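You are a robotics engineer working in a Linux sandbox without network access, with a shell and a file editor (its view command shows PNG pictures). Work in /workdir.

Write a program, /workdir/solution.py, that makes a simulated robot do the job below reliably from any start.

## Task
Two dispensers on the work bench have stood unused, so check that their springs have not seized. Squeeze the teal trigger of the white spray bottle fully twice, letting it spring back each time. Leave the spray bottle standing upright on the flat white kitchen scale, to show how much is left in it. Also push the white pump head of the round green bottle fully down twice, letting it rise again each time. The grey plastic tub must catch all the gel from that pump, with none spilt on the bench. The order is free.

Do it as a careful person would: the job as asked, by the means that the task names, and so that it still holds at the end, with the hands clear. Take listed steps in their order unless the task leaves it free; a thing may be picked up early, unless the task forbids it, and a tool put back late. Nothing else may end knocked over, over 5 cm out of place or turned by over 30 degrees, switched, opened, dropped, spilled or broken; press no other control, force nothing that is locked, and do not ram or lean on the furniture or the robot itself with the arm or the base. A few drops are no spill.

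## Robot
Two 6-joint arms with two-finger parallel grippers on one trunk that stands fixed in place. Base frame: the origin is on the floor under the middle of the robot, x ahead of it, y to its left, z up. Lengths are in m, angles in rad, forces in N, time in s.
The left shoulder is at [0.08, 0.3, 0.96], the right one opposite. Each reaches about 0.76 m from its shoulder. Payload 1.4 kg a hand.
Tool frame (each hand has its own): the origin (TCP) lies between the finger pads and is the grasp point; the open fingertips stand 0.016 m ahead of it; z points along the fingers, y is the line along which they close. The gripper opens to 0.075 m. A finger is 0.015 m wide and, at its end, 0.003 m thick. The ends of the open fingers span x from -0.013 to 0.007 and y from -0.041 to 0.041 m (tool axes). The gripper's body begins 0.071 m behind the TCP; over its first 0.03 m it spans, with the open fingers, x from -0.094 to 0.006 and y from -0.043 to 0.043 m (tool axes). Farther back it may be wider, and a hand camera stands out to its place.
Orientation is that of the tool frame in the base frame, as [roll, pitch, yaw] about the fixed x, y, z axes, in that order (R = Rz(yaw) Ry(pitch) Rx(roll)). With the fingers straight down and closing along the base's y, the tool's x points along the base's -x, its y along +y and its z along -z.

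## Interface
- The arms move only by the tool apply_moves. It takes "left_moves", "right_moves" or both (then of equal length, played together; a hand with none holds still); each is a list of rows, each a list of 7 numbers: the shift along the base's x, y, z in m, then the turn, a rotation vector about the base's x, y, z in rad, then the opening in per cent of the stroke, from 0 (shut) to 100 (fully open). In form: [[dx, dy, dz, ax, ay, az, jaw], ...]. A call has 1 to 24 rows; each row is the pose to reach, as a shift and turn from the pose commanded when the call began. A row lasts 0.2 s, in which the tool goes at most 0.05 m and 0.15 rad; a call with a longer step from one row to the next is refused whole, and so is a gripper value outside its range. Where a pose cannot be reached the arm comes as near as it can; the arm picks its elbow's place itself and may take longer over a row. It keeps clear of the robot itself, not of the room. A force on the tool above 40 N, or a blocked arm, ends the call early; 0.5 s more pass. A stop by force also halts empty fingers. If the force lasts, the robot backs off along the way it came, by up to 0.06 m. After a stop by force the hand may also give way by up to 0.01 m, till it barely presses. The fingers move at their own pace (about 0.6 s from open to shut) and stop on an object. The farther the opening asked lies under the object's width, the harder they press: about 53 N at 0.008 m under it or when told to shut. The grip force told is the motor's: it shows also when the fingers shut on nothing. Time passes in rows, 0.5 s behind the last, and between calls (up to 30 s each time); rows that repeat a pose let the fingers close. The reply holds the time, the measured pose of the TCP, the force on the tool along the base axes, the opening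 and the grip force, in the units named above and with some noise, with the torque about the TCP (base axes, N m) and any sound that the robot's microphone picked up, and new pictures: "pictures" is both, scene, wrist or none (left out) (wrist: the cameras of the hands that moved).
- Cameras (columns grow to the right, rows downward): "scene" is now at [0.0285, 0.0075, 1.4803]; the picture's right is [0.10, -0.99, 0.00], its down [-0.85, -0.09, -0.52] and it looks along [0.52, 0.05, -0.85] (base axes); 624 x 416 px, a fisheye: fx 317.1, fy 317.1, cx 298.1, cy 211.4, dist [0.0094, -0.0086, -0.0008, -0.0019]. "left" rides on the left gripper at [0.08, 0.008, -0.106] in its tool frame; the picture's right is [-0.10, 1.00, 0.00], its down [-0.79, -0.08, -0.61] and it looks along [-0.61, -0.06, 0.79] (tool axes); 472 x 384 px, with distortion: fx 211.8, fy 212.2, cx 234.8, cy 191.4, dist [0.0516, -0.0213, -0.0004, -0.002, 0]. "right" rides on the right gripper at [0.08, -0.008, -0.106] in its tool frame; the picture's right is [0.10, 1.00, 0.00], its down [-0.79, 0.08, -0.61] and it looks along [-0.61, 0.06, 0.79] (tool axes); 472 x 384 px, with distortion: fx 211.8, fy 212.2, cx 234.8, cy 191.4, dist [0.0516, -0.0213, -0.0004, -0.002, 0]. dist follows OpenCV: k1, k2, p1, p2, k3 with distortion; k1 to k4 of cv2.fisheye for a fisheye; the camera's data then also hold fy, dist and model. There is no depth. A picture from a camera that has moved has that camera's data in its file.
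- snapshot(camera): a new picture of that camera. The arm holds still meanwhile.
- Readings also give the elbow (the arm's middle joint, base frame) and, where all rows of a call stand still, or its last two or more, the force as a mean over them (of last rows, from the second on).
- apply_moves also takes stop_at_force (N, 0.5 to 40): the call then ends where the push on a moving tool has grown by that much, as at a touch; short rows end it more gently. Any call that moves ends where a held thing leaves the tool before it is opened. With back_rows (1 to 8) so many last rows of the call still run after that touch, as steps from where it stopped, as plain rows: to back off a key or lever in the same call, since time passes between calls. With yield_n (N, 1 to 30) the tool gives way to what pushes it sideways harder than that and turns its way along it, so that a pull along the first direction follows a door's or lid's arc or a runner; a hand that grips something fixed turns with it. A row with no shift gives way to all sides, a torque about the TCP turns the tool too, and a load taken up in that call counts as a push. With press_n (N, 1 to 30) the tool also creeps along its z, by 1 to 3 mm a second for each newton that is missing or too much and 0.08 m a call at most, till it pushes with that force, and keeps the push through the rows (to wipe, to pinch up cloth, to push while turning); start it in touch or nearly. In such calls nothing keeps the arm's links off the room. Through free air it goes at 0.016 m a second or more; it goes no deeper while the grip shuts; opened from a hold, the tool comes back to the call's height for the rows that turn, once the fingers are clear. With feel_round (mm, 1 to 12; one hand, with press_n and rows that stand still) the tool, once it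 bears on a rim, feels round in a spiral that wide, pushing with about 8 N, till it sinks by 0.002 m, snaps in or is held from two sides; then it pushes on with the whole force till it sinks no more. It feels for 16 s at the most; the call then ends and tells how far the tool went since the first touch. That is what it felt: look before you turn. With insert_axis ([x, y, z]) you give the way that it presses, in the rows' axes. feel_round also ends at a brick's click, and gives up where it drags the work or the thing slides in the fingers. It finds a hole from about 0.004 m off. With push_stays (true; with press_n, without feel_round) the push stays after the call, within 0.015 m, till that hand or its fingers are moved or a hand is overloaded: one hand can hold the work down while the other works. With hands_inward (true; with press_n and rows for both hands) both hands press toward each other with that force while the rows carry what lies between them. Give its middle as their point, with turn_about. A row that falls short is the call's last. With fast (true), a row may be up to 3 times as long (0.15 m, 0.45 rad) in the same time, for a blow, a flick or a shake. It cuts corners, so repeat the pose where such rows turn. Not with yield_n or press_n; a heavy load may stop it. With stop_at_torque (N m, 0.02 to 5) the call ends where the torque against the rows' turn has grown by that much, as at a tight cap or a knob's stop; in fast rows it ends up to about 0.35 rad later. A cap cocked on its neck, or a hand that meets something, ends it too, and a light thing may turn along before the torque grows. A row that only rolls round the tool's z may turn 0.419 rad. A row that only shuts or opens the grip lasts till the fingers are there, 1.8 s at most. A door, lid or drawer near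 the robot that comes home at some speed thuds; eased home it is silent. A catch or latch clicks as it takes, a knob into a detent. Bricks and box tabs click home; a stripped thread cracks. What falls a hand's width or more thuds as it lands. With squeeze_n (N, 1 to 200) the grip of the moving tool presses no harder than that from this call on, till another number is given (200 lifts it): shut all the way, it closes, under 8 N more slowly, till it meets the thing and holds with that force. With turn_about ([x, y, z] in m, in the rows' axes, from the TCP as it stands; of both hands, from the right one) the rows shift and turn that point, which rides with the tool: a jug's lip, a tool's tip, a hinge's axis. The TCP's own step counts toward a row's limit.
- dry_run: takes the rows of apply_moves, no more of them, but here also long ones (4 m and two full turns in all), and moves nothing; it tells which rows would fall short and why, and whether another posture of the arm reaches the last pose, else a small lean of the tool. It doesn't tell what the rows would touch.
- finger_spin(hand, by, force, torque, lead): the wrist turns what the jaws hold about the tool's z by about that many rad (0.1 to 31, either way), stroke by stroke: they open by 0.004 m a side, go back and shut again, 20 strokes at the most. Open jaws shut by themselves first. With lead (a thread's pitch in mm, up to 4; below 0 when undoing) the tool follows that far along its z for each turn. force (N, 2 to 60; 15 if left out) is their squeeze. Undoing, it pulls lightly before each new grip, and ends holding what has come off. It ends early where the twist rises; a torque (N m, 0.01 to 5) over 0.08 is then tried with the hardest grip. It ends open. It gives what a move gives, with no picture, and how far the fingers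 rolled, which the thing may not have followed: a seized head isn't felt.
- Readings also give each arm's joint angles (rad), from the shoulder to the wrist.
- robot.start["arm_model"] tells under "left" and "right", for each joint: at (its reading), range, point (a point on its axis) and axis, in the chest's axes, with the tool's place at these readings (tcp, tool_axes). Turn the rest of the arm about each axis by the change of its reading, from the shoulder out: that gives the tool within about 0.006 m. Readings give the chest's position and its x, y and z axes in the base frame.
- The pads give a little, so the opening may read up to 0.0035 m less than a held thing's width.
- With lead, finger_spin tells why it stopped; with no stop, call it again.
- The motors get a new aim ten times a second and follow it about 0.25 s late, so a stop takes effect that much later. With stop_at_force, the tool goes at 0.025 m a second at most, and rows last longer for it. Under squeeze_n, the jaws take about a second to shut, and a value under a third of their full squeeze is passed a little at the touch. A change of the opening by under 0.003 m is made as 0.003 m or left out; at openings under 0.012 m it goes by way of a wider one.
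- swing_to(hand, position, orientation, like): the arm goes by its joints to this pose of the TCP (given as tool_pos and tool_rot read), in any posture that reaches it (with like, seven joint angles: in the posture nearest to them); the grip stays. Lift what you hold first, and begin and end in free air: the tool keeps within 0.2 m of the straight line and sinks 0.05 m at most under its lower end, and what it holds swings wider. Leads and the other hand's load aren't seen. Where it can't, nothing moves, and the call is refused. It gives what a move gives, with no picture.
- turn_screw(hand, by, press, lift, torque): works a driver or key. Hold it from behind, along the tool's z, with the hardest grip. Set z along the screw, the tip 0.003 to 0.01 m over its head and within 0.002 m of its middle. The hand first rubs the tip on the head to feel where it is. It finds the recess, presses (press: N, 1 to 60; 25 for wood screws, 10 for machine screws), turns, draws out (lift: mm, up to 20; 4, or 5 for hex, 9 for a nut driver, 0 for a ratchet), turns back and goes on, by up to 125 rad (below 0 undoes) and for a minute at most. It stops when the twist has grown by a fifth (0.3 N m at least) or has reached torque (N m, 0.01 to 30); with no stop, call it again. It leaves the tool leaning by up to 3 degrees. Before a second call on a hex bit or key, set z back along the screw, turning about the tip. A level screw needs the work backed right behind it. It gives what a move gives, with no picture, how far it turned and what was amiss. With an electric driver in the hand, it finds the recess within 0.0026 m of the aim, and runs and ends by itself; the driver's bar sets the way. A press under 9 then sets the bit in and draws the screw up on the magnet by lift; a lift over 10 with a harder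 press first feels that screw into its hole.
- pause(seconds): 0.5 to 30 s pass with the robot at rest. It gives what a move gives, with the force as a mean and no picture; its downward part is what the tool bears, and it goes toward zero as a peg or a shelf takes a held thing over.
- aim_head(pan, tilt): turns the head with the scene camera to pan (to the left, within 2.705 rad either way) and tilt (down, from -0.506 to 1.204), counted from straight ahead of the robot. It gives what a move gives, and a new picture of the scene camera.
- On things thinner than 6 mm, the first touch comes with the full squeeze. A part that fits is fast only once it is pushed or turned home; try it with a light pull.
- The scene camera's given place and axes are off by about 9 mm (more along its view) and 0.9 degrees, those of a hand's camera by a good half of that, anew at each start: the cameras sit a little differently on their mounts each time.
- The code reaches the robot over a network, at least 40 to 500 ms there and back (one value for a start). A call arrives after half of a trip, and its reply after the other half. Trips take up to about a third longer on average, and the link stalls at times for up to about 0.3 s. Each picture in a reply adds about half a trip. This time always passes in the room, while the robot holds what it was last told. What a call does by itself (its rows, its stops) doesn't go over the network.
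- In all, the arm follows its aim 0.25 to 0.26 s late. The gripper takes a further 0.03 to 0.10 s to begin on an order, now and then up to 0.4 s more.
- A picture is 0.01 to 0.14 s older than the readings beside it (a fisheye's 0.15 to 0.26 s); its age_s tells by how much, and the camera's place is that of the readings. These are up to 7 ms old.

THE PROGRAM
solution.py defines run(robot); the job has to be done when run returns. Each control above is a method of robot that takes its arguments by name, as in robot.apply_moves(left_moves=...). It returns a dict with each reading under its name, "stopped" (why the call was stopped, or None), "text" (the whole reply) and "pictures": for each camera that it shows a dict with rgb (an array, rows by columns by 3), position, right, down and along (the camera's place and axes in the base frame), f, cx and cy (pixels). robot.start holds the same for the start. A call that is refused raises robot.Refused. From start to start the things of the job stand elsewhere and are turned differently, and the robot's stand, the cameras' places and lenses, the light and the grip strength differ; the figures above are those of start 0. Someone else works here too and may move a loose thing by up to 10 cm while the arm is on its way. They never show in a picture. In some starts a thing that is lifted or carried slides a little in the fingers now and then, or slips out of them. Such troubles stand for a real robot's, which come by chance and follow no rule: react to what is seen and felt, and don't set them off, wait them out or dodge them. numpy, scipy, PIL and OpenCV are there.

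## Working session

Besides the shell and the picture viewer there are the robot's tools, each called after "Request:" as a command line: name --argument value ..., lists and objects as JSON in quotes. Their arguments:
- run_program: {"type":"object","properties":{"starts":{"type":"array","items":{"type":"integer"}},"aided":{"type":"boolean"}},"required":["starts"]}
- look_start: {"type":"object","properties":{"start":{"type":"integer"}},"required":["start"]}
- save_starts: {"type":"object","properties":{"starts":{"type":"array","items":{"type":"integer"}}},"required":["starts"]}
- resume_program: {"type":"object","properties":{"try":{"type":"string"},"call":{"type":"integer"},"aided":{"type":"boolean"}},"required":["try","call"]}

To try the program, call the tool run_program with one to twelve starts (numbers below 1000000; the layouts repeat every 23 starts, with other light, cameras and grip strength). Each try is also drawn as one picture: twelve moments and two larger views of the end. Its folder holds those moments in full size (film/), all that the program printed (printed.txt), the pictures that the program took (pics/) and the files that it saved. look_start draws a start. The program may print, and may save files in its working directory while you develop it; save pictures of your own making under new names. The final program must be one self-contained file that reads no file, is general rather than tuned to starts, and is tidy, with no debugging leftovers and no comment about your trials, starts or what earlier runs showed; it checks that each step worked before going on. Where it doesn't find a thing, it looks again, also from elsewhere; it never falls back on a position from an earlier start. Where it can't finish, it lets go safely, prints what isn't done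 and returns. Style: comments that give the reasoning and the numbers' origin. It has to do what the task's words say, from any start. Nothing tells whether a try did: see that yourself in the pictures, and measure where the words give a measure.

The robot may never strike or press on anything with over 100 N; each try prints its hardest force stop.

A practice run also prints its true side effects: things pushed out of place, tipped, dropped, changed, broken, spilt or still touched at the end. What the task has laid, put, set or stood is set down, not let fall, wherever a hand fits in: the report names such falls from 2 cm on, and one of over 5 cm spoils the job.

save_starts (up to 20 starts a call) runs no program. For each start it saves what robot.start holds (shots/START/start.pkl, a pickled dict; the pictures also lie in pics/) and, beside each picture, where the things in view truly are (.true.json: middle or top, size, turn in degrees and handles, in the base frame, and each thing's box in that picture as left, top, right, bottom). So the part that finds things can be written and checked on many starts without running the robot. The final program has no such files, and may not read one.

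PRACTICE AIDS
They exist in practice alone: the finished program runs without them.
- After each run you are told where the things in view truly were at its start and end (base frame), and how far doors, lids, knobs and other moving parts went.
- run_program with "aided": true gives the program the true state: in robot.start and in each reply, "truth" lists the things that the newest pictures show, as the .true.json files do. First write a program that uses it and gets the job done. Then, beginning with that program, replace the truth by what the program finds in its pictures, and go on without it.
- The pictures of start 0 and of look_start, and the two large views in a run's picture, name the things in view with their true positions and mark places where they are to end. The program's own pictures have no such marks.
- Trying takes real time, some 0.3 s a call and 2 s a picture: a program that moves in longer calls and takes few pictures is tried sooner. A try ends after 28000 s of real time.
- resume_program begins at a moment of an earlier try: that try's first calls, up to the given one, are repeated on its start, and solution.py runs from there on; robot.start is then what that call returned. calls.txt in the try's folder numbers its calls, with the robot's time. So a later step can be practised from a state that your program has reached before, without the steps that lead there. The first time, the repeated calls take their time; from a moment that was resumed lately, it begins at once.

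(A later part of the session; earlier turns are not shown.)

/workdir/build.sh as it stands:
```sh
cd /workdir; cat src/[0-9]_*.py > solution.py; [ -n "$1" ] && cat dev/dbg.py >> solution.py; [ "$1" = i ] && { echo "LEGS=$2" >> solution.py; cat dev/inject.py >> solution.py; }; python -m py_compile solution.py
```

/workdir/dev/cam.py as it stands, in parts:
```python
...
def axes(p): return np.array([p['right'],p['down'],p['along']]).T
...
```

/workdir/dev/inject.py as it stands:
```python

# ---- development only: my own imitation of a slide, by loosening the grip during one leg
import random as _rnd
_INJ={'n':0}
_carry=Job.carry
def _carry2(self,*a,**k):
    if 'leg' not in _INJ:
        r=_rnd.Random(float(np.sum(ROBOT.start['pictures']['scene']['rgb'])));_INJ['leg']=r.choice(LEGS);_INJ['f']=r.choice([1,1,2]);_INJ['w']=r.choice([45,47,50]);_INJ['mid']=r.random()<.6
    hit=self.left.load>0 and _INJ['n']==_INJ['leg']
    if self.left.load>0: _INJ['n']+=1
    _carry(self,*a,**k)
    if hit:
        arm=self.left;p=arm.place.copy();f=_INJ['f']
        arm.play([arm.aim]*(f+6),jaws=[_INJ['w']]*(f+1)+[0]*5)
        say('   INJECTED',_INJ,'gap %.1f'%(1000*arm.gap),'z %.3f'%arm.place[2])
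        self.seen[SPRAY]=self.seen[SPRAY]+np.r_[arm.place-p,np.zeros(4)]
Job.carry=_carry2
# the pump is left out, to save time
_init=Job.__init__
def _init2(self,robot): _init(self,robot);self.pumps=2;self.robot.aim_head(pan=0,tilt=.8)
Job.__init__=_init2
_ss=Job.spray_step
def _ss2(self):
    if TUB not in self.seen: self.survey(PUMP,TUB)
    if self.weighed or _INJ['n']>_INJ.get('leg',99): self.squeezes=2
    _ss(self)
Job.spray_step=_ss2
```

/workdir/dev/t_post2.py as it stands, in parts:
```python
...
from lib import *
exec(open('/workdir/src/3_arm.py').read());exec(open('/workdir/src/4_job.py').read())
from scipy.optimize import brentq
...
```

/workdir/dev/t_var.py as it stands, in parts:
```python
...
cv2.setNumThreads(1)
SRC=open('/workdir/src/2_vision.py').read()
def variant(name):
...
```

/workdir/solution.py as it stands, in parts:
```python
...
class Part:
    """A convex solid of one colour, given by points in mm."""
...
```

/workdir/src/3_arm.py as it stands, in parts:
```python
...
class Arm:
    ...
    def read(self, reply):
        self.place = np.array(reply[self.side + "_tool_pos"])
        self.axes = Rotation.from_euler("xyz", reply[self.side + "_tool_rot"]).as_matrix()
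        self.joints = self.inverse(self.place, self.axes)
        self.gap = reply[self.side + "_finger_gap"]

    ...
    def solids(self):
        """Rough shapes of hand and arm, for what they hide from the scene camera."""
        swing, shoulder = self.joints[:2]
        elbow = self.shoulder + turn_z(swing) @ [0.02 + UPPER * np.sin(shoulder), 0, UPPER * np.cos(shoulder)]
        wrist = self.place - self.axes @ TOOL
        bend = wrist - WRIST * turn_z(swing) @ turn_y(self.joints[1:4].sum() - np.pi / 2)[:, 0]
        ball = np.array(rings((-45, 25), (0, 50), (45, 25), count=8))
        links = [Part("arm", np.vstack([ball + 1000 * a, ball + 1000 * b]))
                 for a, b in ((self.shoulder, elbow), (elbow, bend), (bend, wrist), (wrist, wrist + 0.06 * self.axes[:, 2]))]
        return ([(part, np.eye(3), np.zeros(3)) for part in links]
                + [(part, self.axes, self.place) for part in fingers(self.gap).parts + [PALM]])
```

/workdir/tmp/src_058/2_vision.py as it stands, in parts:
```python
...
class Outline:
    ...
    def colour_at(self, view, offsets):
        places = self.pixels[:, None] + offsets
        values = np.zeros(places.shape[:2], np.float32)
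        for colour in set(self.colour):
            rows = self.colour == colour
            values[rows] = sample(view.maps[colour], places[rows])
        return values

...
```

```bash
cd /workdir && python sum.py 060; grep -h " jaw \|sight spray" runs/060_start489/trace.txt | cut -c1-200 | tail -22; sh build.sh; cp solution.py tmp/solution_final5.py; cp -r src tmp/src_061; awk 'length>120' solution.py | cut -c1-160
```

```text
060_start250 calls 118 low {'pump': 0.84, 'spray': 0.64} | done
  pump 0.97/1.00@117 0.97/1.00@119 | 0.98/1.00@118 0.98/1.00@122 |
   [ -98 -190 0 ] in(4,-75) gap30.1 L8.8 s2.2 L8.9 s0.2 L8.7 s-1.3 L8.0 s-1.8 L8.0 s-0.5 DOWN[ 4 -1 17 ] T0.0 [ 3 -2 0 ] in(90,30) gap52.6 click gap52.4 click [2 0 0 ]
060_start486 calls 113 low {'pump': 0.81, 'spray': 0.63} | done
  pump 0.98/1.00@105 0.97/1.00@110 | 0.99/1.00@115 0.98/1.00@119 |
   [-104 -148 0 ] in(0,-18) gap31.6 L9.1 s3.0 L8.4 s-3.4 L8.3 s-0.3 L8.3 s-1.7 L8.1 s-0.4 DOWN[ 7 3 17 ] T0.0 [5 2 0 ] in(90,36) gap52.5 click gap50.3 click [4 2 0 ]
060_start489 calls 128 low {'pump': 0.88, 'spray': 0.63} | done
  pump 0.98/1.00@116 0.97/1.00@120 | 0.99/1.00@115 0.97/1.00@120 |
   [ -5 -216 0 ] in(90,-21) gap30.4 L8.2 s4.6 L8.2 s1.9 L8.3 s0.2 L8.3 s1.0 L8.5 s-1.1 L8.6 s0.4 DOWN[ 5 3 15 ] T0.100 [-1 -1 0 ] in(90,-55) gap49.8 click gap49.8 click [-5 -3 0 ]
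 56  95.3   sight spray [0.85 0.84 0.84 0.85 0.84 0.85 0.85 0.85] true [0.563 0.045 1.075] yaw -111 tilt 0 | off [ -4   3  13 -14 -32  -2] trav 0.00/-0.00 tcp [   8.9 -122.9  222.1] gap 50.0  
 59 100.7   sight spray [0.8  0.75] true [0.563 0.045 1.075] yaw -111 tilt 0 | off [ -6   4  11 -45 -34   7] trav 0.00/-0.00 tcp [  2.6 -73.1 199.5] gap 50.0  
 62 104.2   sight spray [0.77 0.75] true [0.563 0.045 1.075] yaw -111 tilt 0 | off [ -7   3  10  10 -38  10] trav 0.00/-0.00 tcp [ -2.7 -39.2 191.8] gap 50.0  
 64 106.3   sight spray [0.74 0.73] true [0.563 0.045 1.075] yaw -111 tilt 0 | off [ -9   1  10  13 -42  12] trav 0.00/-0.00 tcp [ -3.7 -39.1 192.2] gap 50.0  
 66 108.5   sight spray [0.75 0.75] true [0.563 0.045 1.075] yaw -111 tilt 0 | off [ -9   1  10  18 -44  13] trav 0.00/-0.00 tcp [  0.4 -39.7 192.3] gap 50.0  
 68 111.0   sight spray [0.66 0.66] true [0.563 0.045 1.075] yaw -111 tilt 0 | off [ -8   2   8  43 -48  10] trav 0.00/-0.00 tcp [  1.7  -1.6 192.7] gap 50.0  
 70 113.1   sight spray [0.67 0.66] true [0.563 0.045 1.075] yaw -111 tilt 0 | off [ -9   0   9  66 -51  12] trav 0.00/-0.00 tcp [ -2.6  -0.2 192.6] gap 50.0  
 72 115.2   sight spray [0.72 0.74] true [0.563 0.045 1.075] yaw -111 tilt 0 | off [ -9  -1   9  77 -54  11] trav 0.00/-0.00 tcp [  0.5  -0.9 192.1] gap 50.0  
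 73 118.7    jaw 0 gap 30.4  
 95 161.9    jaw 66 gap 49.0  
103 178.4   sight spray [0.83 0.85 0.83 0.88 0.83 0.86 0.88 0.91] true [0.546 0.257 1.093] yaw -145 tilt 0 | off [ -3   3 -10 -10  59  19] trav 0.00/-0.00 tcp [  19.3 -124.4  249. ] gap 75.0  
106 185.2   sight spray [0.79 0.81] true [0.546 0.257 1.093] yaw -145 tilt 0 | off [ 0  3 -2 -9 59 24] trav 0.00/-0.00 tcp [ 17.7 -79.2 195.9] gap 75.0  
108 187.3   sight spray [0.84 0.8 ] true [0.546 0.257 1.093] yaw -145 tilt 0 | off [  0   2  -2 -12  61  24] trav 0.00/-0.00 tcp [ 14.5 -79.6 207.8] gap 75.0  
111 192.2   sight spray [0.83 0.88] true [0.546 0.257 1.093] yaw -145 tilt 0 | off [ -1   0   2 -23  40  18] trav 0.00/-0.00 tcp [ 13.4 -43.6 198.2] gap 75.0  
114 195.8   sight spray [0.67 0.68] true [0.546 0.257 1.093] yaw -145 tilt 0 | off [-3  1  3 40 19  8] trav 0.00/-0.00 tcp [ 14.5  -1.9 201.5] gap 75.0  
115 199.5    jaw 64 gap 49.8 click 
116 201.7    jaw 100 gap 75.0 click 
117 201.7   sight spray [0.67 0.68] true [0.547 0.259 1.093] yaw -143 tilt 0 | off [-2  0  3 42 14  6] trav 0.03/-0.00 tcp [ 14.8  -1.5 202. ] gap 75.0  
119 204.4   sight spray [0.7  0.71] true [0.547 0.259 1.093] yaw -143 tilt 0 | off [-3 -2  5 31  6  1] trav 0.00/-0.00 tcp [ 13.1  -2.6 201.4] gap 75.0  
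120 208.0    jaw 64 gap 49.8 click 
121 210.1    jaw 100 gap 75.0 click 
122 210.1   sight spray [0.63 0.61] true [0.542 0.256 1.093] yaw -143 tilt 0 | off [-3 -1  4 21  7  3] trav -0.20/-0.00 tcp [  9.1  -0.6 201. ] gap 75.0  
        return self.weight @ (self.colour_at(view, shifts - step) - self.colour_at(view, shifts + step)) / self.weight.sum()
            step = np.linalg.solve(rate.T @ (weight[:, None] * rate) + np.eye(len(free)), rate.T @ (weight * offset) + pull)
                 for a, b in ((self.shoulder, elbow), (elbow, bend), (bend, wrist), (wrist, wrist + 0.06 * self.axes[:, 2]))]
        self.travel(arm, *arm.eased(place + 0.04 * axes[:, 0], axes))  # aside, to bring the bottle into the picture's middle
```

```bash
cd /workdir && python - <<'E'
def rep(p,a,b):
    s=open(p).read();assert s.count(a)==1,a;open(p,'w').write(s.replace(a,b))
rep('src/2_vision.py','''        return self.weight @ (self.colour_at(view, shifts - step) - self.colour_at(view, shifts + step)) / self.weight.sum()
''','''        inside, outside = self.colour_at(view, shifts - step), self.colour_at(view, shifts + step)
        return self.weight @ (inside - outside) / self.weight.sum()
''')
rep('src/2_vision.py','''            step = np.linalg.solve(rate.T @ (weight[:, None] * rate) + np.eye(len(free)), rate.T @ (weight * offset) + pull)
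''','''            normal = rate.T @ (weight[:, None] * rate) + np.eye(len(free))
            step = np.linalg.solve(normal, rate.T @ (weight * offset) + pull)
''')
rep('src/3_arm.py','''        links = [Part("arm", np.vstack([ball + 1000 * a, ball + 1000 * b]))
                 for a, b in ((self.shoulder, elbow), (elbow, bend), (bend, wrist), (wrist, wrist + 0.06 * self.axes[:, 2]))]
''','''        chain = self.shoulder, elbow, bend, wrist, wrist + 0.06 * self.axes[:, 2]
        links = [Part("arm", np.vstack([ball + 1000 * a, ball + 1000 * b])) for a, b in zip(chain, chain[1:])]
''')
rep('src/4_job.py','''  # aside, to bring the bottle into the picture's middle''','''  # aside, for a view of the whole bottle''')
E
sh build.sh; awk 'length>120' solution.py | cut -c1-160; python -m pyflakes solution.py 2>&1 | head; cp solution.py tmp/solution_final5.py; rm -rf tmp/src_061; cp -r src tmp/src_061; grep -n "open(\|pickle\|truth" solution.py; md5sum solution.py
```

```text
python3.13: No module named pyflakes
1927add08e356058f9831489b3a9b072  solution.py
```

Request:
run_program --starts '[495,496,497,498,499,500,501,502,503,504,505,506]'

```text
start 495: the program ran to its end; ended at 199 s after 131 calls; force stops 0; side effects: none; picture: runs/061_start495/film.png
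truly, at the start (base frame, m): spray bottle trigger middle [0.447, 0.091, 1.085], turned to -0.0 degrees (shut 0.0, open 20.0); spray bottle middle [0.474, 0.067, 0.995], turned -42.0 degrees; kitchen scale pan top [0.548, 0.26, 0.878], turned -90.0 degrees; stain gel pump middle [0.592, -0.15, 1.038], slid to -0.0 (shut 0.0, open 0.013); kitchen scale tare button middle [0.444, 0.205, 0.879], slid to -0.0 (shut 0.0, open 0.002); kitchen scale middle [0.53, 0.26, 0.869], turned -90.0 degrees; drip tub middle [0.57, -0.2, 0.91], turned 90.0 degrees; stain gel pump bottle middle [0.57, -0.15, 0.934], turned 90.0 degrees; sponge middle [0.7, 0.32, 0.876]; face cloth middle [0.53, 0.679, 0.863], its own corners [[0.621, 0.572, 0.863], [0.638, 0.768, 0.863], [0.442, 0.783, 0.863], [0.422, 0.59, 0.864]], 100% lying open; docket pad middle [0.72, -0.42, 0.864], turned -90.0 degrees; enamel bowl middle [0.82, 0.23, 0.888], turned 90.0 degrees; soap end middle [0.76, 0.06, 0.863], turned 110.0 degrees; dosing cup middle [0.82, 0.4, 0.898], turned -90.0 degrees
truly, at the end (base frame, m): spray bottle trigger middle [0.518, 0.301, 1.103], turned to -0.0 degrees (shut 0.0, open 20.0); spray bottle middle [0.541, 0.272, 1.013], turned -52.0 degrees; kitchen scale pan top [0.548, 0.26, 0.878], turned -90.0 degrees; stain gel pump middle [0.592, -0.15, 1.038], slid to -0.0 (shut 0.0, open 0.013); kitchen scale middle [0.53, 0.26, 0.869], turned -90.0 degrees; stain gel pump bottle middle [0.57, -0.15, 0.934], turned 90.0 degrees; drip tub middle [0.57, -0.2, 0.91], turned 90.0 degrees; sponge middle [0.7, 0.32, 0.876]; docket pad middle [0.72, -0.42, 0.864], turned -90.0 degrees
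truly, parts that move: spray bottle trigger turns from 0 (shut) to 20 (open) degrees: -0 at the start, -0 to 20 on the way, -0 at the end; stain gel pump slides from 0 (shut) to 13 (open) mm: -0 at the start, -0 to 13 on the way, -0 at the end; kitchen scale tare button slides from 0 (shut) to 2 (open) mm: -0 at the start, -0 to -0 on the way, -0 at the end; bobble remover switch turns from 0 (shut) to 50 (open) degrees: -0 at the start, -0 to -0 on the way, -0 at the end
done

start 496: the program ran to its end; ended at 172 s after 124 calls; force stops 0; side effects: none; picture: runs/061_start496/film.png
truly, at the start (base frame, m): spray bottle trigger middle [0.446, 0.012, 1.085], turned to -0.0 degrees (shut 0.0, open 20.0); spray bottle middle [0.448, 0.049, 0.995], turned 88.0 degrees; kitchen scale pan top [0.498, 0.26, 0.878], turned -90.0 degrees; stain gel pump middle [0.542, -0.15, 1.038], slid to -0.0 (shut 0.0, open 0.013); drip tub middle [0.52, -0.2, 0.91], turned 90.0 degrees; kitchen scale middle [0.48, 0.26, 0.869], turned -90.0 degrees; stain gel pump bottle middle [0.52, -0.15, 0.934], turned 90.0 degrees; sponge middle [0.65, 0.32, 0.876]; rubber stamp middle [0.67, -0.56, 0.899], turned -90.0 degrees; soap end middle [0.68, 0.13, 0.867], turned 60.0 degrees; face cloth middle [0.48, 0.679, 0.863], its own corners [[0.571, 0.572, 0.863], [0.588, 0.768, 0.863], [0.392, 0.783, 0.863], [0.372, 0.59, 0.864]], 100% lying open; knitted wool mat middle [0.828, -0.228, 0.863], its own corners [[0.919, -0.325, 0.863], [0.911, -0.128, 0.863], [0.742, -0.133, 0.863], [0.75, -0.33, 0.863]], 100% lying open; button blank dish middle [0.81, -0.44, 0.867], turned -90.0 degrees
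truly, at the end (base frame, m): spray bottle trigger middle [0.509, 0.229, 1.103], turned to -0.0 degrees (shut 0.0, open 20.0); spray bottle middle [0.495, 0.263, 1.013], turned 112.0 degrees; kitchen scale pan top [0.498, 0.26, 0.878], turned -90.0 degrees; stain gel pump middle [0.542, -0.15, 1.038], slid to -0.0 (shut 0.0, open 0.013); kitchen scale middle [0.48, 0.26, 0.869], turned -90.0 degrees; stain gel pump bottle middle [0.52, -0.15, 0.934], turned 90.0 degrees; drip tub middle [0.52, -0.2, 0.91], turned 90.0 degrees; sponge middle [0.65, 0.32, 0.876]; docket pad middle [0.67, -0.42, 0.864], turned -90.0 degrees
truly, parts that move: spray bottle trigger turns from 0 (shut) to 20 (open) degrees: -0 at the start, -0 to 20 on the way, -0 at the end; stain gel pump slides from 0 (shut) to 13 (open) mm: -0 at the start, -0 to 13 on the way, -0 at the end; kitchen scale tare button slides from 0 (shut) to 2 (open) mm: -0 at the start, -0 to -0 on the way, -0 at the end; bobble remover switch turns from 0 (shut) to 50 (open) degrees: -0 at the start, -0 to -0 on the way, -0 at the end
done

start 497: the program ran to its end; ended at 200 s after 125 calls; force stops 0; side effects: none; picture: runs/061_start497/film.png
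truly, at the start (base frame, m): spray bottle trigger middle [0.505, 0.064, 1.085], turned to -0.0 degrees (shut 0.0, open 20.0); spray bottle middle [0.498, 0.1, 0.995], turned 101.0 degrees; kitchen scale pan top [0.498, 0.26, 0.878], turned -90.0 degrees; stain gel pump middle [0.542, -0.15, 1.038], slid to -0.0 (shut 0.0, open 0.013); drip tub middle [0.52, -0.2, 0.91], turned 90.0 degrees; kitchen scale middle [0.48, 0.26, 0.869], turned -90.0 degrees; stain gel pump bottle middle [0.52, -0.15, 0.934], turned 90.0 degrees; sponge middle [0.65, 0.32, 0.876]; rubber stamp middle [0.67, -0.56, 0.899], turned -90.0 degrees; face cloth middle [0.48, 0.679, 0.863], its own corners [[0.571, 0.572, 0.863], [0.588, 0.768, 0.863], [0.392, 0.783, 0.863], [0.372, 0.59, 0.864]], 100% lying open; button blank middle [0.795, -0.436, 0.868], turned 90.0 degrees; button blank dish middle [0.81, -0.44, 0.867], turned -90.0 degrees; knitted wool mat middle [0.828, -0.228, 0.863], its own corners [[0.919, -0.325, 0.863], [0.911, -0.128, 0.863], [0.742, -0.133, 0.863], [0.75, -0.33, 0.863]], 100% lying open
truly, at the end (base frame, m): spray bottle trigger middle [0.51, 0.227, 1.103], turned to -0.0 degrees (shut 0.0, open 20.0); spray bottle middle [0.493, 0.259, 1.013], turned 118.0 degrees; kitchen scale pan top [0.498, 0.26, 0.878], turned -90.0 degrees; stain gel pump middle [0.542, -0.15, 1.038], slid to -0.0 (shut 0.0, open 0.013); kitchen scale middle [0.48, 0.26, 0.869], turned -90.0 degrees; stain gel pump bottle middle [0.52, -0.15, 0.934], turned 90.0 degrees; drip tub middle [0.52, -0.2, 0.91], turned 90.0 degrees; sponge middle [0.65, 0.32, 0.876]; docket pad middle [0.67, -0.42, 0.864], turned -90.0 degrees
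truly, parts that move: spray bottle trigger turns from 0 (shut) to 20 (open) degrees: -0 at the start, -0 to 20 on the way, -0 at the end; stain gel pump slides from 0 (shut) to 13 (open) mm: -0 at the start, -0 to 13 on the way, -0 at the end; kitchen scale tare button slides from 0 (shut) to 2 (open) mm: -0 at the start, -0 to -0 on the way, -0 at the end; bobble remover switch turns from 0 (shut) to 50 (open) degrees: -0 at the start, -0 to -0 on the way, -0 at the end
done

start 498: the program ran to its end; ended at 194 s after 125 calls; force stops 0; side effects: none; picture: runs/061_start498/film.png
truly, at the start (base frame, m): spray bottle trigger middle [0.407, 0.157, 1.085], turned to -0.0 degrees (shut 0.0, open 20.0); spray bottle middle [0.444, 0.156, 0.995], turned -2.0 degrees; stain gel pump middle [0.592, -0.1, 1.038], slid to -0.0 (shut 0.0, open 0.013); kitchen scale tare button middle [0.444, 0.255, 0.879], slid to -0.0 (shut 0.0, open 0.002); kitchen scale middle [0.53, 0.31, 0.869], turned -90.0 degrees; drip tub middle [0.57, -0.15, 0.91], turned 90.0 degrees; sponge middle [0.7, 0.37, 0.876]; stain gel pump bottle middle [0.57, -0.1, 0.934], turned 90.0 degrees; soap end middle [0.73, 0.18, 0.867], turned 60.0 degrees; soap end middle [0.76, 0.11, 0.863], turned 110.0 degrees; enamel bowl middle [0.82, 0.28, 0.888], turned 90.0 degrees; docket pad middle [0.72, -0.37, 0.864], turned -90.0 degrees; dosing cup middle [0.82, 0.45, 0.898], turned -90.0 degrees
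truly, at the end (base frame, m): spray bottle trigger middle [0.516, 0.345, 1.103], turned to -0.0 degrees (shut 0.0, open 20.0); spray bottle middle [0.541, 0.318, 1.013], turned -47.0 degrees; kitchen scale pan top [0.548, 0.31, 0.878], turned -90.0 degrees; stain gel pump middle [0.592, -0.1, 1.038], slid to -0.0 (shut 0.0, open 0.013); kitchen scale middle [0.53, 0.31, 0.869], turned -90.0 degrees; drip tub middle [0.57, -0.15, 0.91], turned 90.0 degrees; stain gel pump bottle middle [0.57, -0.1, 0.934], turned 90.0 degrees; sponge middle [0.7, 0.37, 0.876]
truly, parts that move: spray bottle trigger turns from 0 (shut) to 20 (open) degrees: -0 at the start, -0 to 20 on the way, -0 at the end; stain gel pump slides from 0 (shut) to 13 (open) mm: -0 at the start, -0 to 13 on the way, -0 at the end; kitchen scale tare button slides from 0 (shut) to 2 (open) mm: -0 at the start, -0 to -0 on the way, -0 at the end; bobble remover switch turns from 0 (shut) to 50 (open) degrees: -0 at the start, -0 to -0 on the way, -0 at the end
done

start 499: the program ran to its end; ended at 170 s after 125 calls; force stops 0; side effects: none; picture: runs/061_start499/film.png
truly, at the start (base frame, m): spray bottle trigger middle [0.518, 0.175, 1.085], turned to -0.0 degrees (shut 0.0, open 20.0); spray bottle middle [0.534, 0.142, 0.995], turned -64.0 degrees; kitchen scale pan top [0.498, 0.31, 0.878], turned -90.0 degrees; stain gel pump middle [0.542, -0.1, 1.038], slid to -0.0 (shut 0.0, open 0.013); kitchen scale tare button middle [0.394, 0.255, 0.879], slid to -0.0 (shut 0.0, open 0.002); drip tub middle [0.52, -0.15, 0.91], turned 90.0 degrees; kitchen scale middle [0.48, 0.31, 0.869], turned -90.0 degrees; stain gel pump bottle middle [0.52, -0.1, 0.934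], turned 90.0 degrees; sponge middle [0.65, 0.37, 0.876]; knitted wool mat middle [0.828, -0.178, 0.863], its own corners [[0.919, -0.275, 0.863], [0.911, -0.078, 0.863], [0.742, -0.083, 0.863], [0.75, -0.28, 0.863]], 100% lying open; soap end middle [0.71, 0.11, 0.863], turned 110.0 degrees; bobble remover middle [0.79, -0.02, 0.914], turned -90.0 degrees
truly, at the end (base frame, m): spray bottle trigger middle [0.468, 0.341, 1.103], turned to -0.0 degrees (shut 0.0, open 20.0); spray bottle middle [0.494, 0.315, 1.013], turned -45.0 degrees; kitchen scale pan top [0.498, 0.31, 0.878], turned -90.0 degrees; stain gel pump middle [0.542, -0.1, 1.038], slid to -0.0 (shut 0.0, open 0.013); kitchen scale middle [0.48, 0.31, 0.869], turned -90.0 degrees; drip tub middle [0.52, -0.15, 0.91], turned 90.0 degrees; stain gel pump bottle middle [0.52, -0.1, 0.934], turned 90.0 degrees; sponge middle [0.65, 0.37, 0.876]; docket pad middle [0.67, -0.37, 0.864], turned -90.0 degrees; rubber stamp middle [0.67, -0.51, 0.899], turned -90.0 degrees; soap end middle [0.68, 0.18, 0.867], turned 60.0 degrees
truly, parts that move: spray bottle trigger turns from 0 (shut) to 20 (open) degrees: -0 at the start, -0 to 20 on the way, -0 at the end; stain gel pump slides from 0 (shut) to 13 (open) mm: -0 at the start, -0 to 13 on the way, -0 at the end; kitchen scale tare button slides from 0 (shut) to 2 (open) mm: -0 at the start, -0 to -0 on the way, -0 at the end; bobble remover switch turns from 0 (shut) to 50 (open) degrees: -0 at the start, -0 to -0 on the way, -0 at the end
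done

start 500: the program ran to its end; ended at 170 s after 137 calls; force stops 0; side effects: none; picture: runs/061_start500/film.png
truly, at the start (base frame, m): spray bottle trigger middle [0.385, 0.101, 1.085], turned to -0.0 degrees (shut 0.0, open 20.0); spray bottle middle [0.418, 0.118, 0.995], turned 28.0 degrees; kitchen scale pan top [0.498, 0.31, 0.878], turned -90.0 degrees; stain gel pump middle [0.542, -0.1, 1.038], slid to -0.0 (shut 0.0, open 0.013); kitchen scale tare button middle [0.394, 0.255, 0.879], slid to -0.0 (shut 0.0, open 0.002); drip tub middle [0.52, -0.15, 0.91], turned 90.0 degrees; kitchen scale middle [0.48, 0.31, 0.869], turned -90.0 degrees; stain gel pump bottle middle [0.52, -0.1, 0.934], turned 90.0 degrees; docket pad middle [0.67, -0.37, 0.864], turned -90.0 degrees; sponge middle [0.65, 0.37, 0.876]; rubber stamp middle [0.67, -0.51, 0.899], turned -90.0 degrees; knitted wool mat middle [0.828, -0.178, 0.863], its own corners [[0.919, -0.275, 0.863], [0.911, -0.078, 0.863], [0.742, -0.083, 0.863], [0.75, -0.28, 0.863]], 100% lying open; bobble remover middle [0.79, -0.02, 0.914], turned -90.0 degrees; soap end middle [0.71, 0.11, 0.863], turned 110.0 degrees
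truly, at the end (base frame, m): spray bottle trigger middle [0.473, 0.285, 1.103], turned to -0.0 degrees (shut 0.0, open 20.0); spray bottle middle [0.499, 0.311, 1.013], turned 45.0 degrees; stain gel pump middle [0.542, -0.1, 1.038], slid to -0.0 (shut 0.0, open 0.013); kitchen scale middle [0.48, 0.31, 0.869], turned -90.0 degrees; drip tub middle [0.52, -0.15, 0.91], turned 90.0 degrees; stain gel pump bottle middle [0.52, -0.1, 0.934], turned 90.0 degrees; sponge middle [0.65, 0.37, 0.876]; docket pad middle [0.67, -0.37, 0.864], turned -90.0 degrees; rubber stamp middle [0.67, -0.51, 0.899], turned -90.0 degrees; soap end middle [0.68, 0.18, 0.867], turned 60.0 degrees
truly, parts that move: spray bottle trigger turns from 0 (shut) to 20 (open) degrees: -0 at the start, -0 to 20 on the way, -0 at the end; stain gel pump slides from 0 (shut) to 13 (open) mm: -0 at the start, -0 to 13 on the way, -0 at the end; kitchen scale tare button slides from 0 (shut) to 2 (open) mm: -0 at the start, -0 to -0 on the way, -0 at the end; bobble remover switch turns from 0 (shut) to 50 (open) degrees: -0 at the start, -0 to -0 on the way, -0 at the end
done

start 501: the program ran to its end; ended at 162 s after 124 calls; force stops 0; side effects: none; picture: runs/061_start501/film.png
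truly, at the start (base frame, m): spray bottle trigger middle [0.457, -0.003, 1.085], turned to -0.0 degrees (shut 0.0, open 20.0); spray bottle middle [0.494, 0.0, 0.995], turned 5.0 degrees; kitchen scale pan top [0.548, 0.21, 0.878], turned -90.0 degrees; stain gel pump middle [0.592, -0.2, 1.038], slid to -0.0 (shut 0.0, open 0.013); kitchen scale tare button middle [0.444, 0.155, 0.879], slid to -0.0 (shut 0.0, open 0.002); kitchen scale middle [0.53, 0.21, 0.869], turned -90.0 degrees; drip tub middle [0.57, -0.25, 0.91], turned 90.0 degrees; stain gel pump bottle middle [0.57, -0.2, 0.934], turned 90.0 degrees; sponge middle [0.7, 0.27, 0.876]; face cloth middle [0.53, 0.629, 0.863], its own corners [[0.621, 0.522, 0.863], [0.638, 0.718, 0.863], [0.442, 0.733, 0.863], [0.422, 0.54, 0.864]], 100% lying open; soap end middle [0.73, 0.08, 0.867], turned 60.0 degrees; dosing cup middle [0.82, 0.35, 0.898], turned -90.0 degrees; enamel bowl middle [0.82, 0.18, 0.888], turned 90.0 degrees; stirring paddle middle [0.72, 0.6, 0.865], turned 110.0 degrees; docket pad middle [0.72, -0.47, 0.864], turned -90.0 degrees
truly, at the end (base frame, m): spray bottle trigger middle [0.513, 0.2, 1.103], turned to -0.0 degrees (shut 0.0, open 20.0); spray bottle middle [0.547, 0.213, 1.013], turned 22.0 degrees; stain gel pump middle [0.592, -0.2, 1.038], slid to -0.0 (shut 0.0, open 0.013); stain gel pump bottle middle [0.57, -0.2, 0.934], turned 90.0 degrees; kitchen scale middle [0.53, 0.21, 0.869], turned -90.0 degrees; drip tub middle [0.57, -0.25, 0.91], turned 90.0 degrees; sponge middle [0.7, 0.27, 0.876]; face cloth middle [0.53, 0.629, 0.863], its own corners [[0.621, 0.522, 0.863], [0.638, 0.718, 0.863], [0.442, 0.733, 0.863], [0.422, 0.54, 0.864]], 100% lying open
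truly, parts that move: spray bottle trigger turns from 0 (shut) to 20 (open) degrees: -0 at the start, -0 to 20 on the way, -0 at the end; stain gel pump slides from 0 (shut) to 13 (open) mm: -0 at the start, -0 to 13 on the way, -0 at the end; kitchen scale tare button slides from 0 (shut) to 2 (open) mm: -0 at the start, -0 to -0 on the way, -0 at the end; bobble remover switch turns from 0 (shut) to 50 (open) degrees: -0 at the start, -0 to -0 on the way, -0 at the end
done

start 502: the program ran to its end; ended at 165 s after 124 calls; force stops 0; side effects: none; picture: runs/061_start502/film.png
truly, at the start (base frame, m): spray bottle trigger middle [0.635, 0.103, 1.085], turned to -0.0 degrees (shut 0.0, open 20.0); spray bottle middle [0.612, 0.131, 0.995], turned 129.0 degrees; stain gel pump middle [0.592, -0.1, 1.038], slid to -0.0 (shut 0.0, open 0.013); kitchen scale tare button middle [0.444, 0.255, 0.879], slid to -0.0 (shut 0.0, open 0.002); kitchen scale middle [0.53, 0.31, 0.869], turned -90.0 degrees; drip tub middle [0.57, -0.15, 0.91], turned 90.0 degrees; sponge middle [0.7, 0.37, 0.876]; stain gel pump bottle middle [0.57, -0.1, 0.934], turned 90.0 degrees; docket pad middle [0.72, -0.37, 0.864], turned -90.0 degrees; enamel bowl middle [0.82, 0.28, 0.888], turned 90.0 degrees; face cloth middle [0.53, 0.729, 0.863], its own corners [[0.621, 0.622, 0.863], [0.638, 0.818, 0.863], [0.442, 0.833, 0.863], [0.422, 0.64, 0.864]], 100% lying open; dosing cup middle [0.82, 0.45, 0.898], turned -90.0 degrees
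truly, at the end (base frame, m): spray bottle trigger middle [0.57, 0.278, 1.103], turned to -0.0 degrees (shut 0.0, open 20.0); spray bottle middle [0.547, 0.307, 1.013], turned 129.0 degrees; kitchen scale pan top [0.548, 0.31, 0.878], turned -90.0 degrees; stain gel pump middle [0.592, -0.1, 1.038], slid to -0.0 (shut 0.0, open 0.013); kitchen scale middle [0.53, 0.31, 0.869], turned -90.0 degrees; drip tub middle [0.57, -0.15, 0.91], turned 90.0 degrees; stain gel pump bottle middle [0.57, -0.1, 0.934], turned 90.0 degrees; sponge middle [0.7, 0.37, 0.876]
truly, parts that move: spray bottle trigger turns from 0 (shut) to 20 (open) degrees: -0 at the start, -0 to 20 on the way, -0 at the end; stain gel pump slides from 0 (shut) to 13 (open) mm: -0 at the start, -0 to 13 on the way, -0 at the end; kitchen scale tare button slides from 0 (shut) to 2 (open) mm: -0 at the start, -0 to -0 on the way, -0 at the end; bobble remover switch turns from 0 (shut) to 50 (open) degrees: -0 at the start, -0 to -0 on the way, -0 at the end
done

start 503: the program ran to its end; ended at 165 s after 128 calls; force stops 0; side effects: none; picture: runs/061_start503/film.png
truly, at the start (base frame, m): spray bottle trigger middle [0.476, 0.036, 1.085], turned to -0.0 degrees (shut 0.0, open 20.0); spray bottle middle [0.469, 0.072, 0.995], turned 102.0 degrees; kitchen scale pan top [0.548, 0.26, 0.878], turned -90.0 degrees; stain gel pump middle [0.592, -0.15, 1.038], slid to -0.0 (shut 0.0, open 0.013); kitchen scale middle [0.53, 0.26, 0.869], turned -90.0 degrees; drip tub middle [0.57, -0.2, 0.91], turned 90.0 degrees; sponge middle [0.7, 0.32, 0.876]; stain gel pump bottle middle [0.57, -0.15, 0.934], turned 90.0 degrees; enamel bowl middle [0.82, 0.23,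 0.888], turned 90.0 degrees; docket pad middle [0.72, -0.42, 0.864], turned -90.0 degrees; dosing cup middle [0.82, 0.4, 0.898], turned -90.0 degrees; soap end middle [0.76, 0.06, 0.863], turned 110.0 degrees
truly, at the end (base frame, m): spray bottle trigger middle [0.566, 0.228, 1.103], turned to -0.0 degrees (shut 0.0, open 20.0); spray bottle middle [0.549, 0.261, 1.013], turned 117.0 degrees; kitchen scale pan top [0.548, 0.26, 0.878], turned -90.0 degrees; stain gel pump middle [0.592, -0.15, 1.038], slid to -0.0 (shut 0.0, open 0.013); kitchen scale middle [0.53, 0.26, 0.869], turned -90.0 degrees; stain gel pump bottle middle [0.57, -0.15, 0.934], turned 90.0 degrees; drip tub middle [0.57, -0.2, 0.91], turned 90.0 degrees; sponge middle [0.7, 0.32, 0.876]
truly, parts that move: spray bottle trigger turns from 0 (shut) to 20 (open) degrees: -0 at the start, -0 to 20 on the way, -0 at the end; stain gel pump slides from 0 (shut) to 13 (open) mm: -0 at the start, -0 to 13 on the way, -0 at the end; kitchen scale tare button slides from 0 (shut) to 2 (open) mm: -0 at the start, -0 to -0 on the way, -0 at the end; bobble remover switch turns from 0 (shut) to 50 (open) degrees: -0 at the start, -0 to -0 on the way, -0 at the end
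done

start 504: the program ran to its end; ended at 196 s after 116 calls; force stops 0; side effects: none; picture: runs/061_start504/film.png
truly, at the start (base frame, m): spray bottle middle [0.551, 0.112, 0.995], turned 176.0 degrees; kitchen scale pan top [0.548, 0.26, 0.878], turned -90.0 degrees; stain gel pump middle [0.592, -0.15, 1.038], slid to -0.0 (shut 0.0, open 0.013); kitchen scale middle [0.53, 0.26, 0.869], turned -90.0 degrees; drip tub middle [0.57, -0.2, 0.91], turned 90.0 degrees; sponge middle [0.7, 0.32, 0.876]; stain gel pump bottle middle [0.57, -0.15, 0.934], turned 90.0 degrees; face cloth middle [0.53, 0.679, 0.863], its own corners [[0.621, 0.572, 0.863], [0.638, 0.768, 0.863], [0.442, 0.783, 0.863], [0.422, 0.59, 0.864]], 100% lying open; enamel bowl middle [0.82, 0.23, 0.888], turned 90.0 degrees; docket pad middle [0.72, -0.42, 0.864], turned -90.0 degrees; dosing cup middle [0.82, 0.4, 0.898], turned -90.0 degrees
truly, at the end (base frame, m): spray bottle trigger middle [0.564, 0.231, 1.103], turned to -0.0 degrees (shut 0.0, open 20.0); spray bottle middle [0.544, 0.262, 1.013], turned 123.0 degrees; kitchen scale pan top [0.548, 0.26, 0.878], turned -90.0 degrees; stain gel pump middle [0.592, -0.15, 1.038], slid to -0.0 (shut 0.0, open 0.013); kitchen scale middle [0.53, 0.26, 0.869], turned -90.0 degrees; stain gel pump bottle middle [0.57, -0.15, 0.934], turned 90.0 degrees; drip tub middle [0.57, -0.2, 0.91], turned 90.0 degrees; sponge middle [0.7, 0.32, 0.876]
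truly, parts that move: stain gel pump slides from 0 (shut) to 13 (open) mm: -0 at the start, -0 to 13 on the way, -0 at the end; spray bottle trigger turns from 0 (shut) to 20 (open) degrees: -0 at the start, -0 to 20 on the way, -0 at the end; kitchen scale tare button slides from 0 (shut) to 2 (open) mm: -0 at the start, -0 to -0 on the way, -0 at the end; bobble remover switch turns from 0 (shut) to 50 (open) degrees: -0 at the start, -0 to -0 on the way, -0 at the end
done

start 505: the program ran to its end; ended at 160 s after 133 calls; force stops 0; side effects: none; picture: runs/061_start505/film.png
truly, at the start (base frame, m): spray bottle trigger middle [0.519, -0.019, 1.085], turned to -0.0 degrees (shut 0.0, open 20.0); spray bottle middle [0.49, 0.003, 0.995], turned 142.0 degrees; kitchen scale pan top [0.548, 0.21, 0.878], turned -90.0 degrees; stain gel pump middle [0.592, -0.2, 1.038], slid to -0.0 (shut 0.0, open 0.013); kitchen scale tare button middle [0.444, 0.155, 0.879], slid to -0.0 (shut 0.0, open 0.002); kitchen scale middle [0.53, 0.21, 0.869], turned -90.0 degrees; drip tub middle [0.57, -0.25, 0.91], turned 90.0 degrees; stain gel pump bottle middle [0.57, -0.2, 0.934], turned 90.0 degrees; sponge middle [0.7, 0.27, 0.876]; face cloth middle [0.53, 0.629, 0.863], its own corners [[0.621, 0.522, 0.863], [0.638, 0.718, 0.863], [0.442, 0.733, 0.863], [0.422, 0.54, 0.864]], 100% lying open; soap end middle [0.73, 0.08, 0.867], turned 60.0 degrees; dosing cup middle [0.82, 0.35, 0.898], turned -90.0 degrees; enamel bowl middle [0.82, 0.18, 0.888], turned 90.0 degrees; stirring paddle middle [0.72, 0.6, 0.865], turned 110.0 degrees; docket pad middle [0.72, -0.47, 0.864], turned -90.0 degrees
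truly, at the end (base frame, m): spray bottle trigger middle [0.558, 0.177, 1.103], turned to -0.0 degrees (shut 0.0, open 20.0); spray bottle middle [0.544, 0.211, 1.013], turned 112.0 degrees; kitchen scale pan top [0.548, 0.21, 0.878], turned -90.0 degrees; stain gel pump middle [0.592, -0.2, 1.038], slid to -0.0 (shut 0.0, open 0.013); stain gel pump bottle middle [0.57, -0.2, 0.934], turned 90.0 degrees; drip tub middle [0.57, -0.25, 0.91], turned 90.0 degrees; kitchen scale middle [0.53, 0.21, 0.869], turned -90.0 degrees; sponge middle [0.7, 0.27, 0.876]; face cloth middle [0.53, 0.629, 0.863], its own corners [[0.621, 0.522, 0.863], [0.638, 0.718, 0.863], [0.442, 0.733, 0.863], [0.422, 0.54, 0.864]], 100% lying open
truly, parts that move: spray bottle trigger turns from 0 (shut) to 20 (open) degrees: -0 at the start, -0 to 20 on the way, -0 at the end; stain gel pump slides from 0 (shut) to 13 (open) mm: -0 at the start, -0 to 13 on the way, -0 at the end; kitchen scale tare button slides from 0 (shut) to 2 (open) mm: -0 at the start, -0 to -0 on the way, -0 at the end; bobble remover switch turns from 0 (shut) to 50 (open) degrees: -0 at the start, -0 to -0 on the way, -0 at the end
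done

start 506: the program ran to its end; ended at 190 s after 135 calls; force stops 0; side effects: none; picture: runs/061_start506/film.png
truly, at the start (base frame, m): spray bottle trigger middle [0.504, 0.043, 1.085], turned to -0.0 degrees (shut 0.0, open 20.0); spray bottle middle [0.532, 0.066, 0.995], turned 39.0 degrees; kitchen scale pan top [0.548, 0.26, 0.878], turned -90.0 degrees; stain gel pump middle [0.592, -0.15, 1.038], slid to -0.0 (shut 0.0, open 0.013); kitchen scale tare button middle [0.444, 0.205, 0.879], slid to -0.0 (shut 0.0, open 0.002); kitchen scale middle [0.53, 0.26, 0.869], turned -90.0 degrees; drip tub middle [0.57, -0.2, 0.91], turned 90.0 degrees; sponge middle [0.7, 0.32, 0.876]; stain gel pump bottle middle [0.57, -0.15, 0.934], turned 90.0 degrees; soap end middle [0.73, 0.13, 0.867], turned 60.0 degrees; face cloth middle [0.53, 0.679, 0.863], its own corners [[0.621, 0.572, 0.863], [0.638, 0.768, 0.863], [0.442, 0.783, 0.863], [0.422, 0.59, 0.864]], 100% lying open; enamel bowl middle [0.82, 0.23, 0.888], turned 90.0 degrees; docket pad middle [0.72, -0.42, 0.864], turned -90.0 degrees; dosing cup middle [0.82, 0.4, 0.898], turned -90.0 degrees; soap end middle [0.76, 0.06, 0.863], turned 110.0 degrees
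truly, at the end (base frame, m): spray bottle trigger middle [0.517, 0.246, 1.103], turned to -0.0 degrees (shut 0.0, open 20.0); spray bottle middle [0.55, 0.263, 1.013], turned 28.0 degrees; stain gel pump middle [0.592, -0.15, 1.038], slid to -0.0 (shut 0.0, open 0.013); kitchen scale middle [0.53, 0.26, 0.869], turned -90.0 degrees; stain gel pump bottle middle [0.57, -0.15, 0.934], turned 90.0 degrees; drip tub middle [0.57, -0.2, 0.91], turned 90.0 degrees; sponge middle [0.7, 0.32, 0.876]
truly, parts that move: spray bottle trigger turns from 0 (shut) to 20 (open) degrees: -0 at the start, -0 to 20 on the way, -0 at the end; stain gel pump slides from 0 (shut) to 13 (open) mm: -0 at the start, -0 to 13 on the way, -0 at the end; kitchen scale tare button slides from 0 (shut) to 2 (open) mm: -0 at the start, -0 to -0 on the way, -0 at the end; bobble remover switch turns from 0 (shut) to 50 (open) degrees: -0 at the start, -0 to -0 on the way, -0 at the end
done
```

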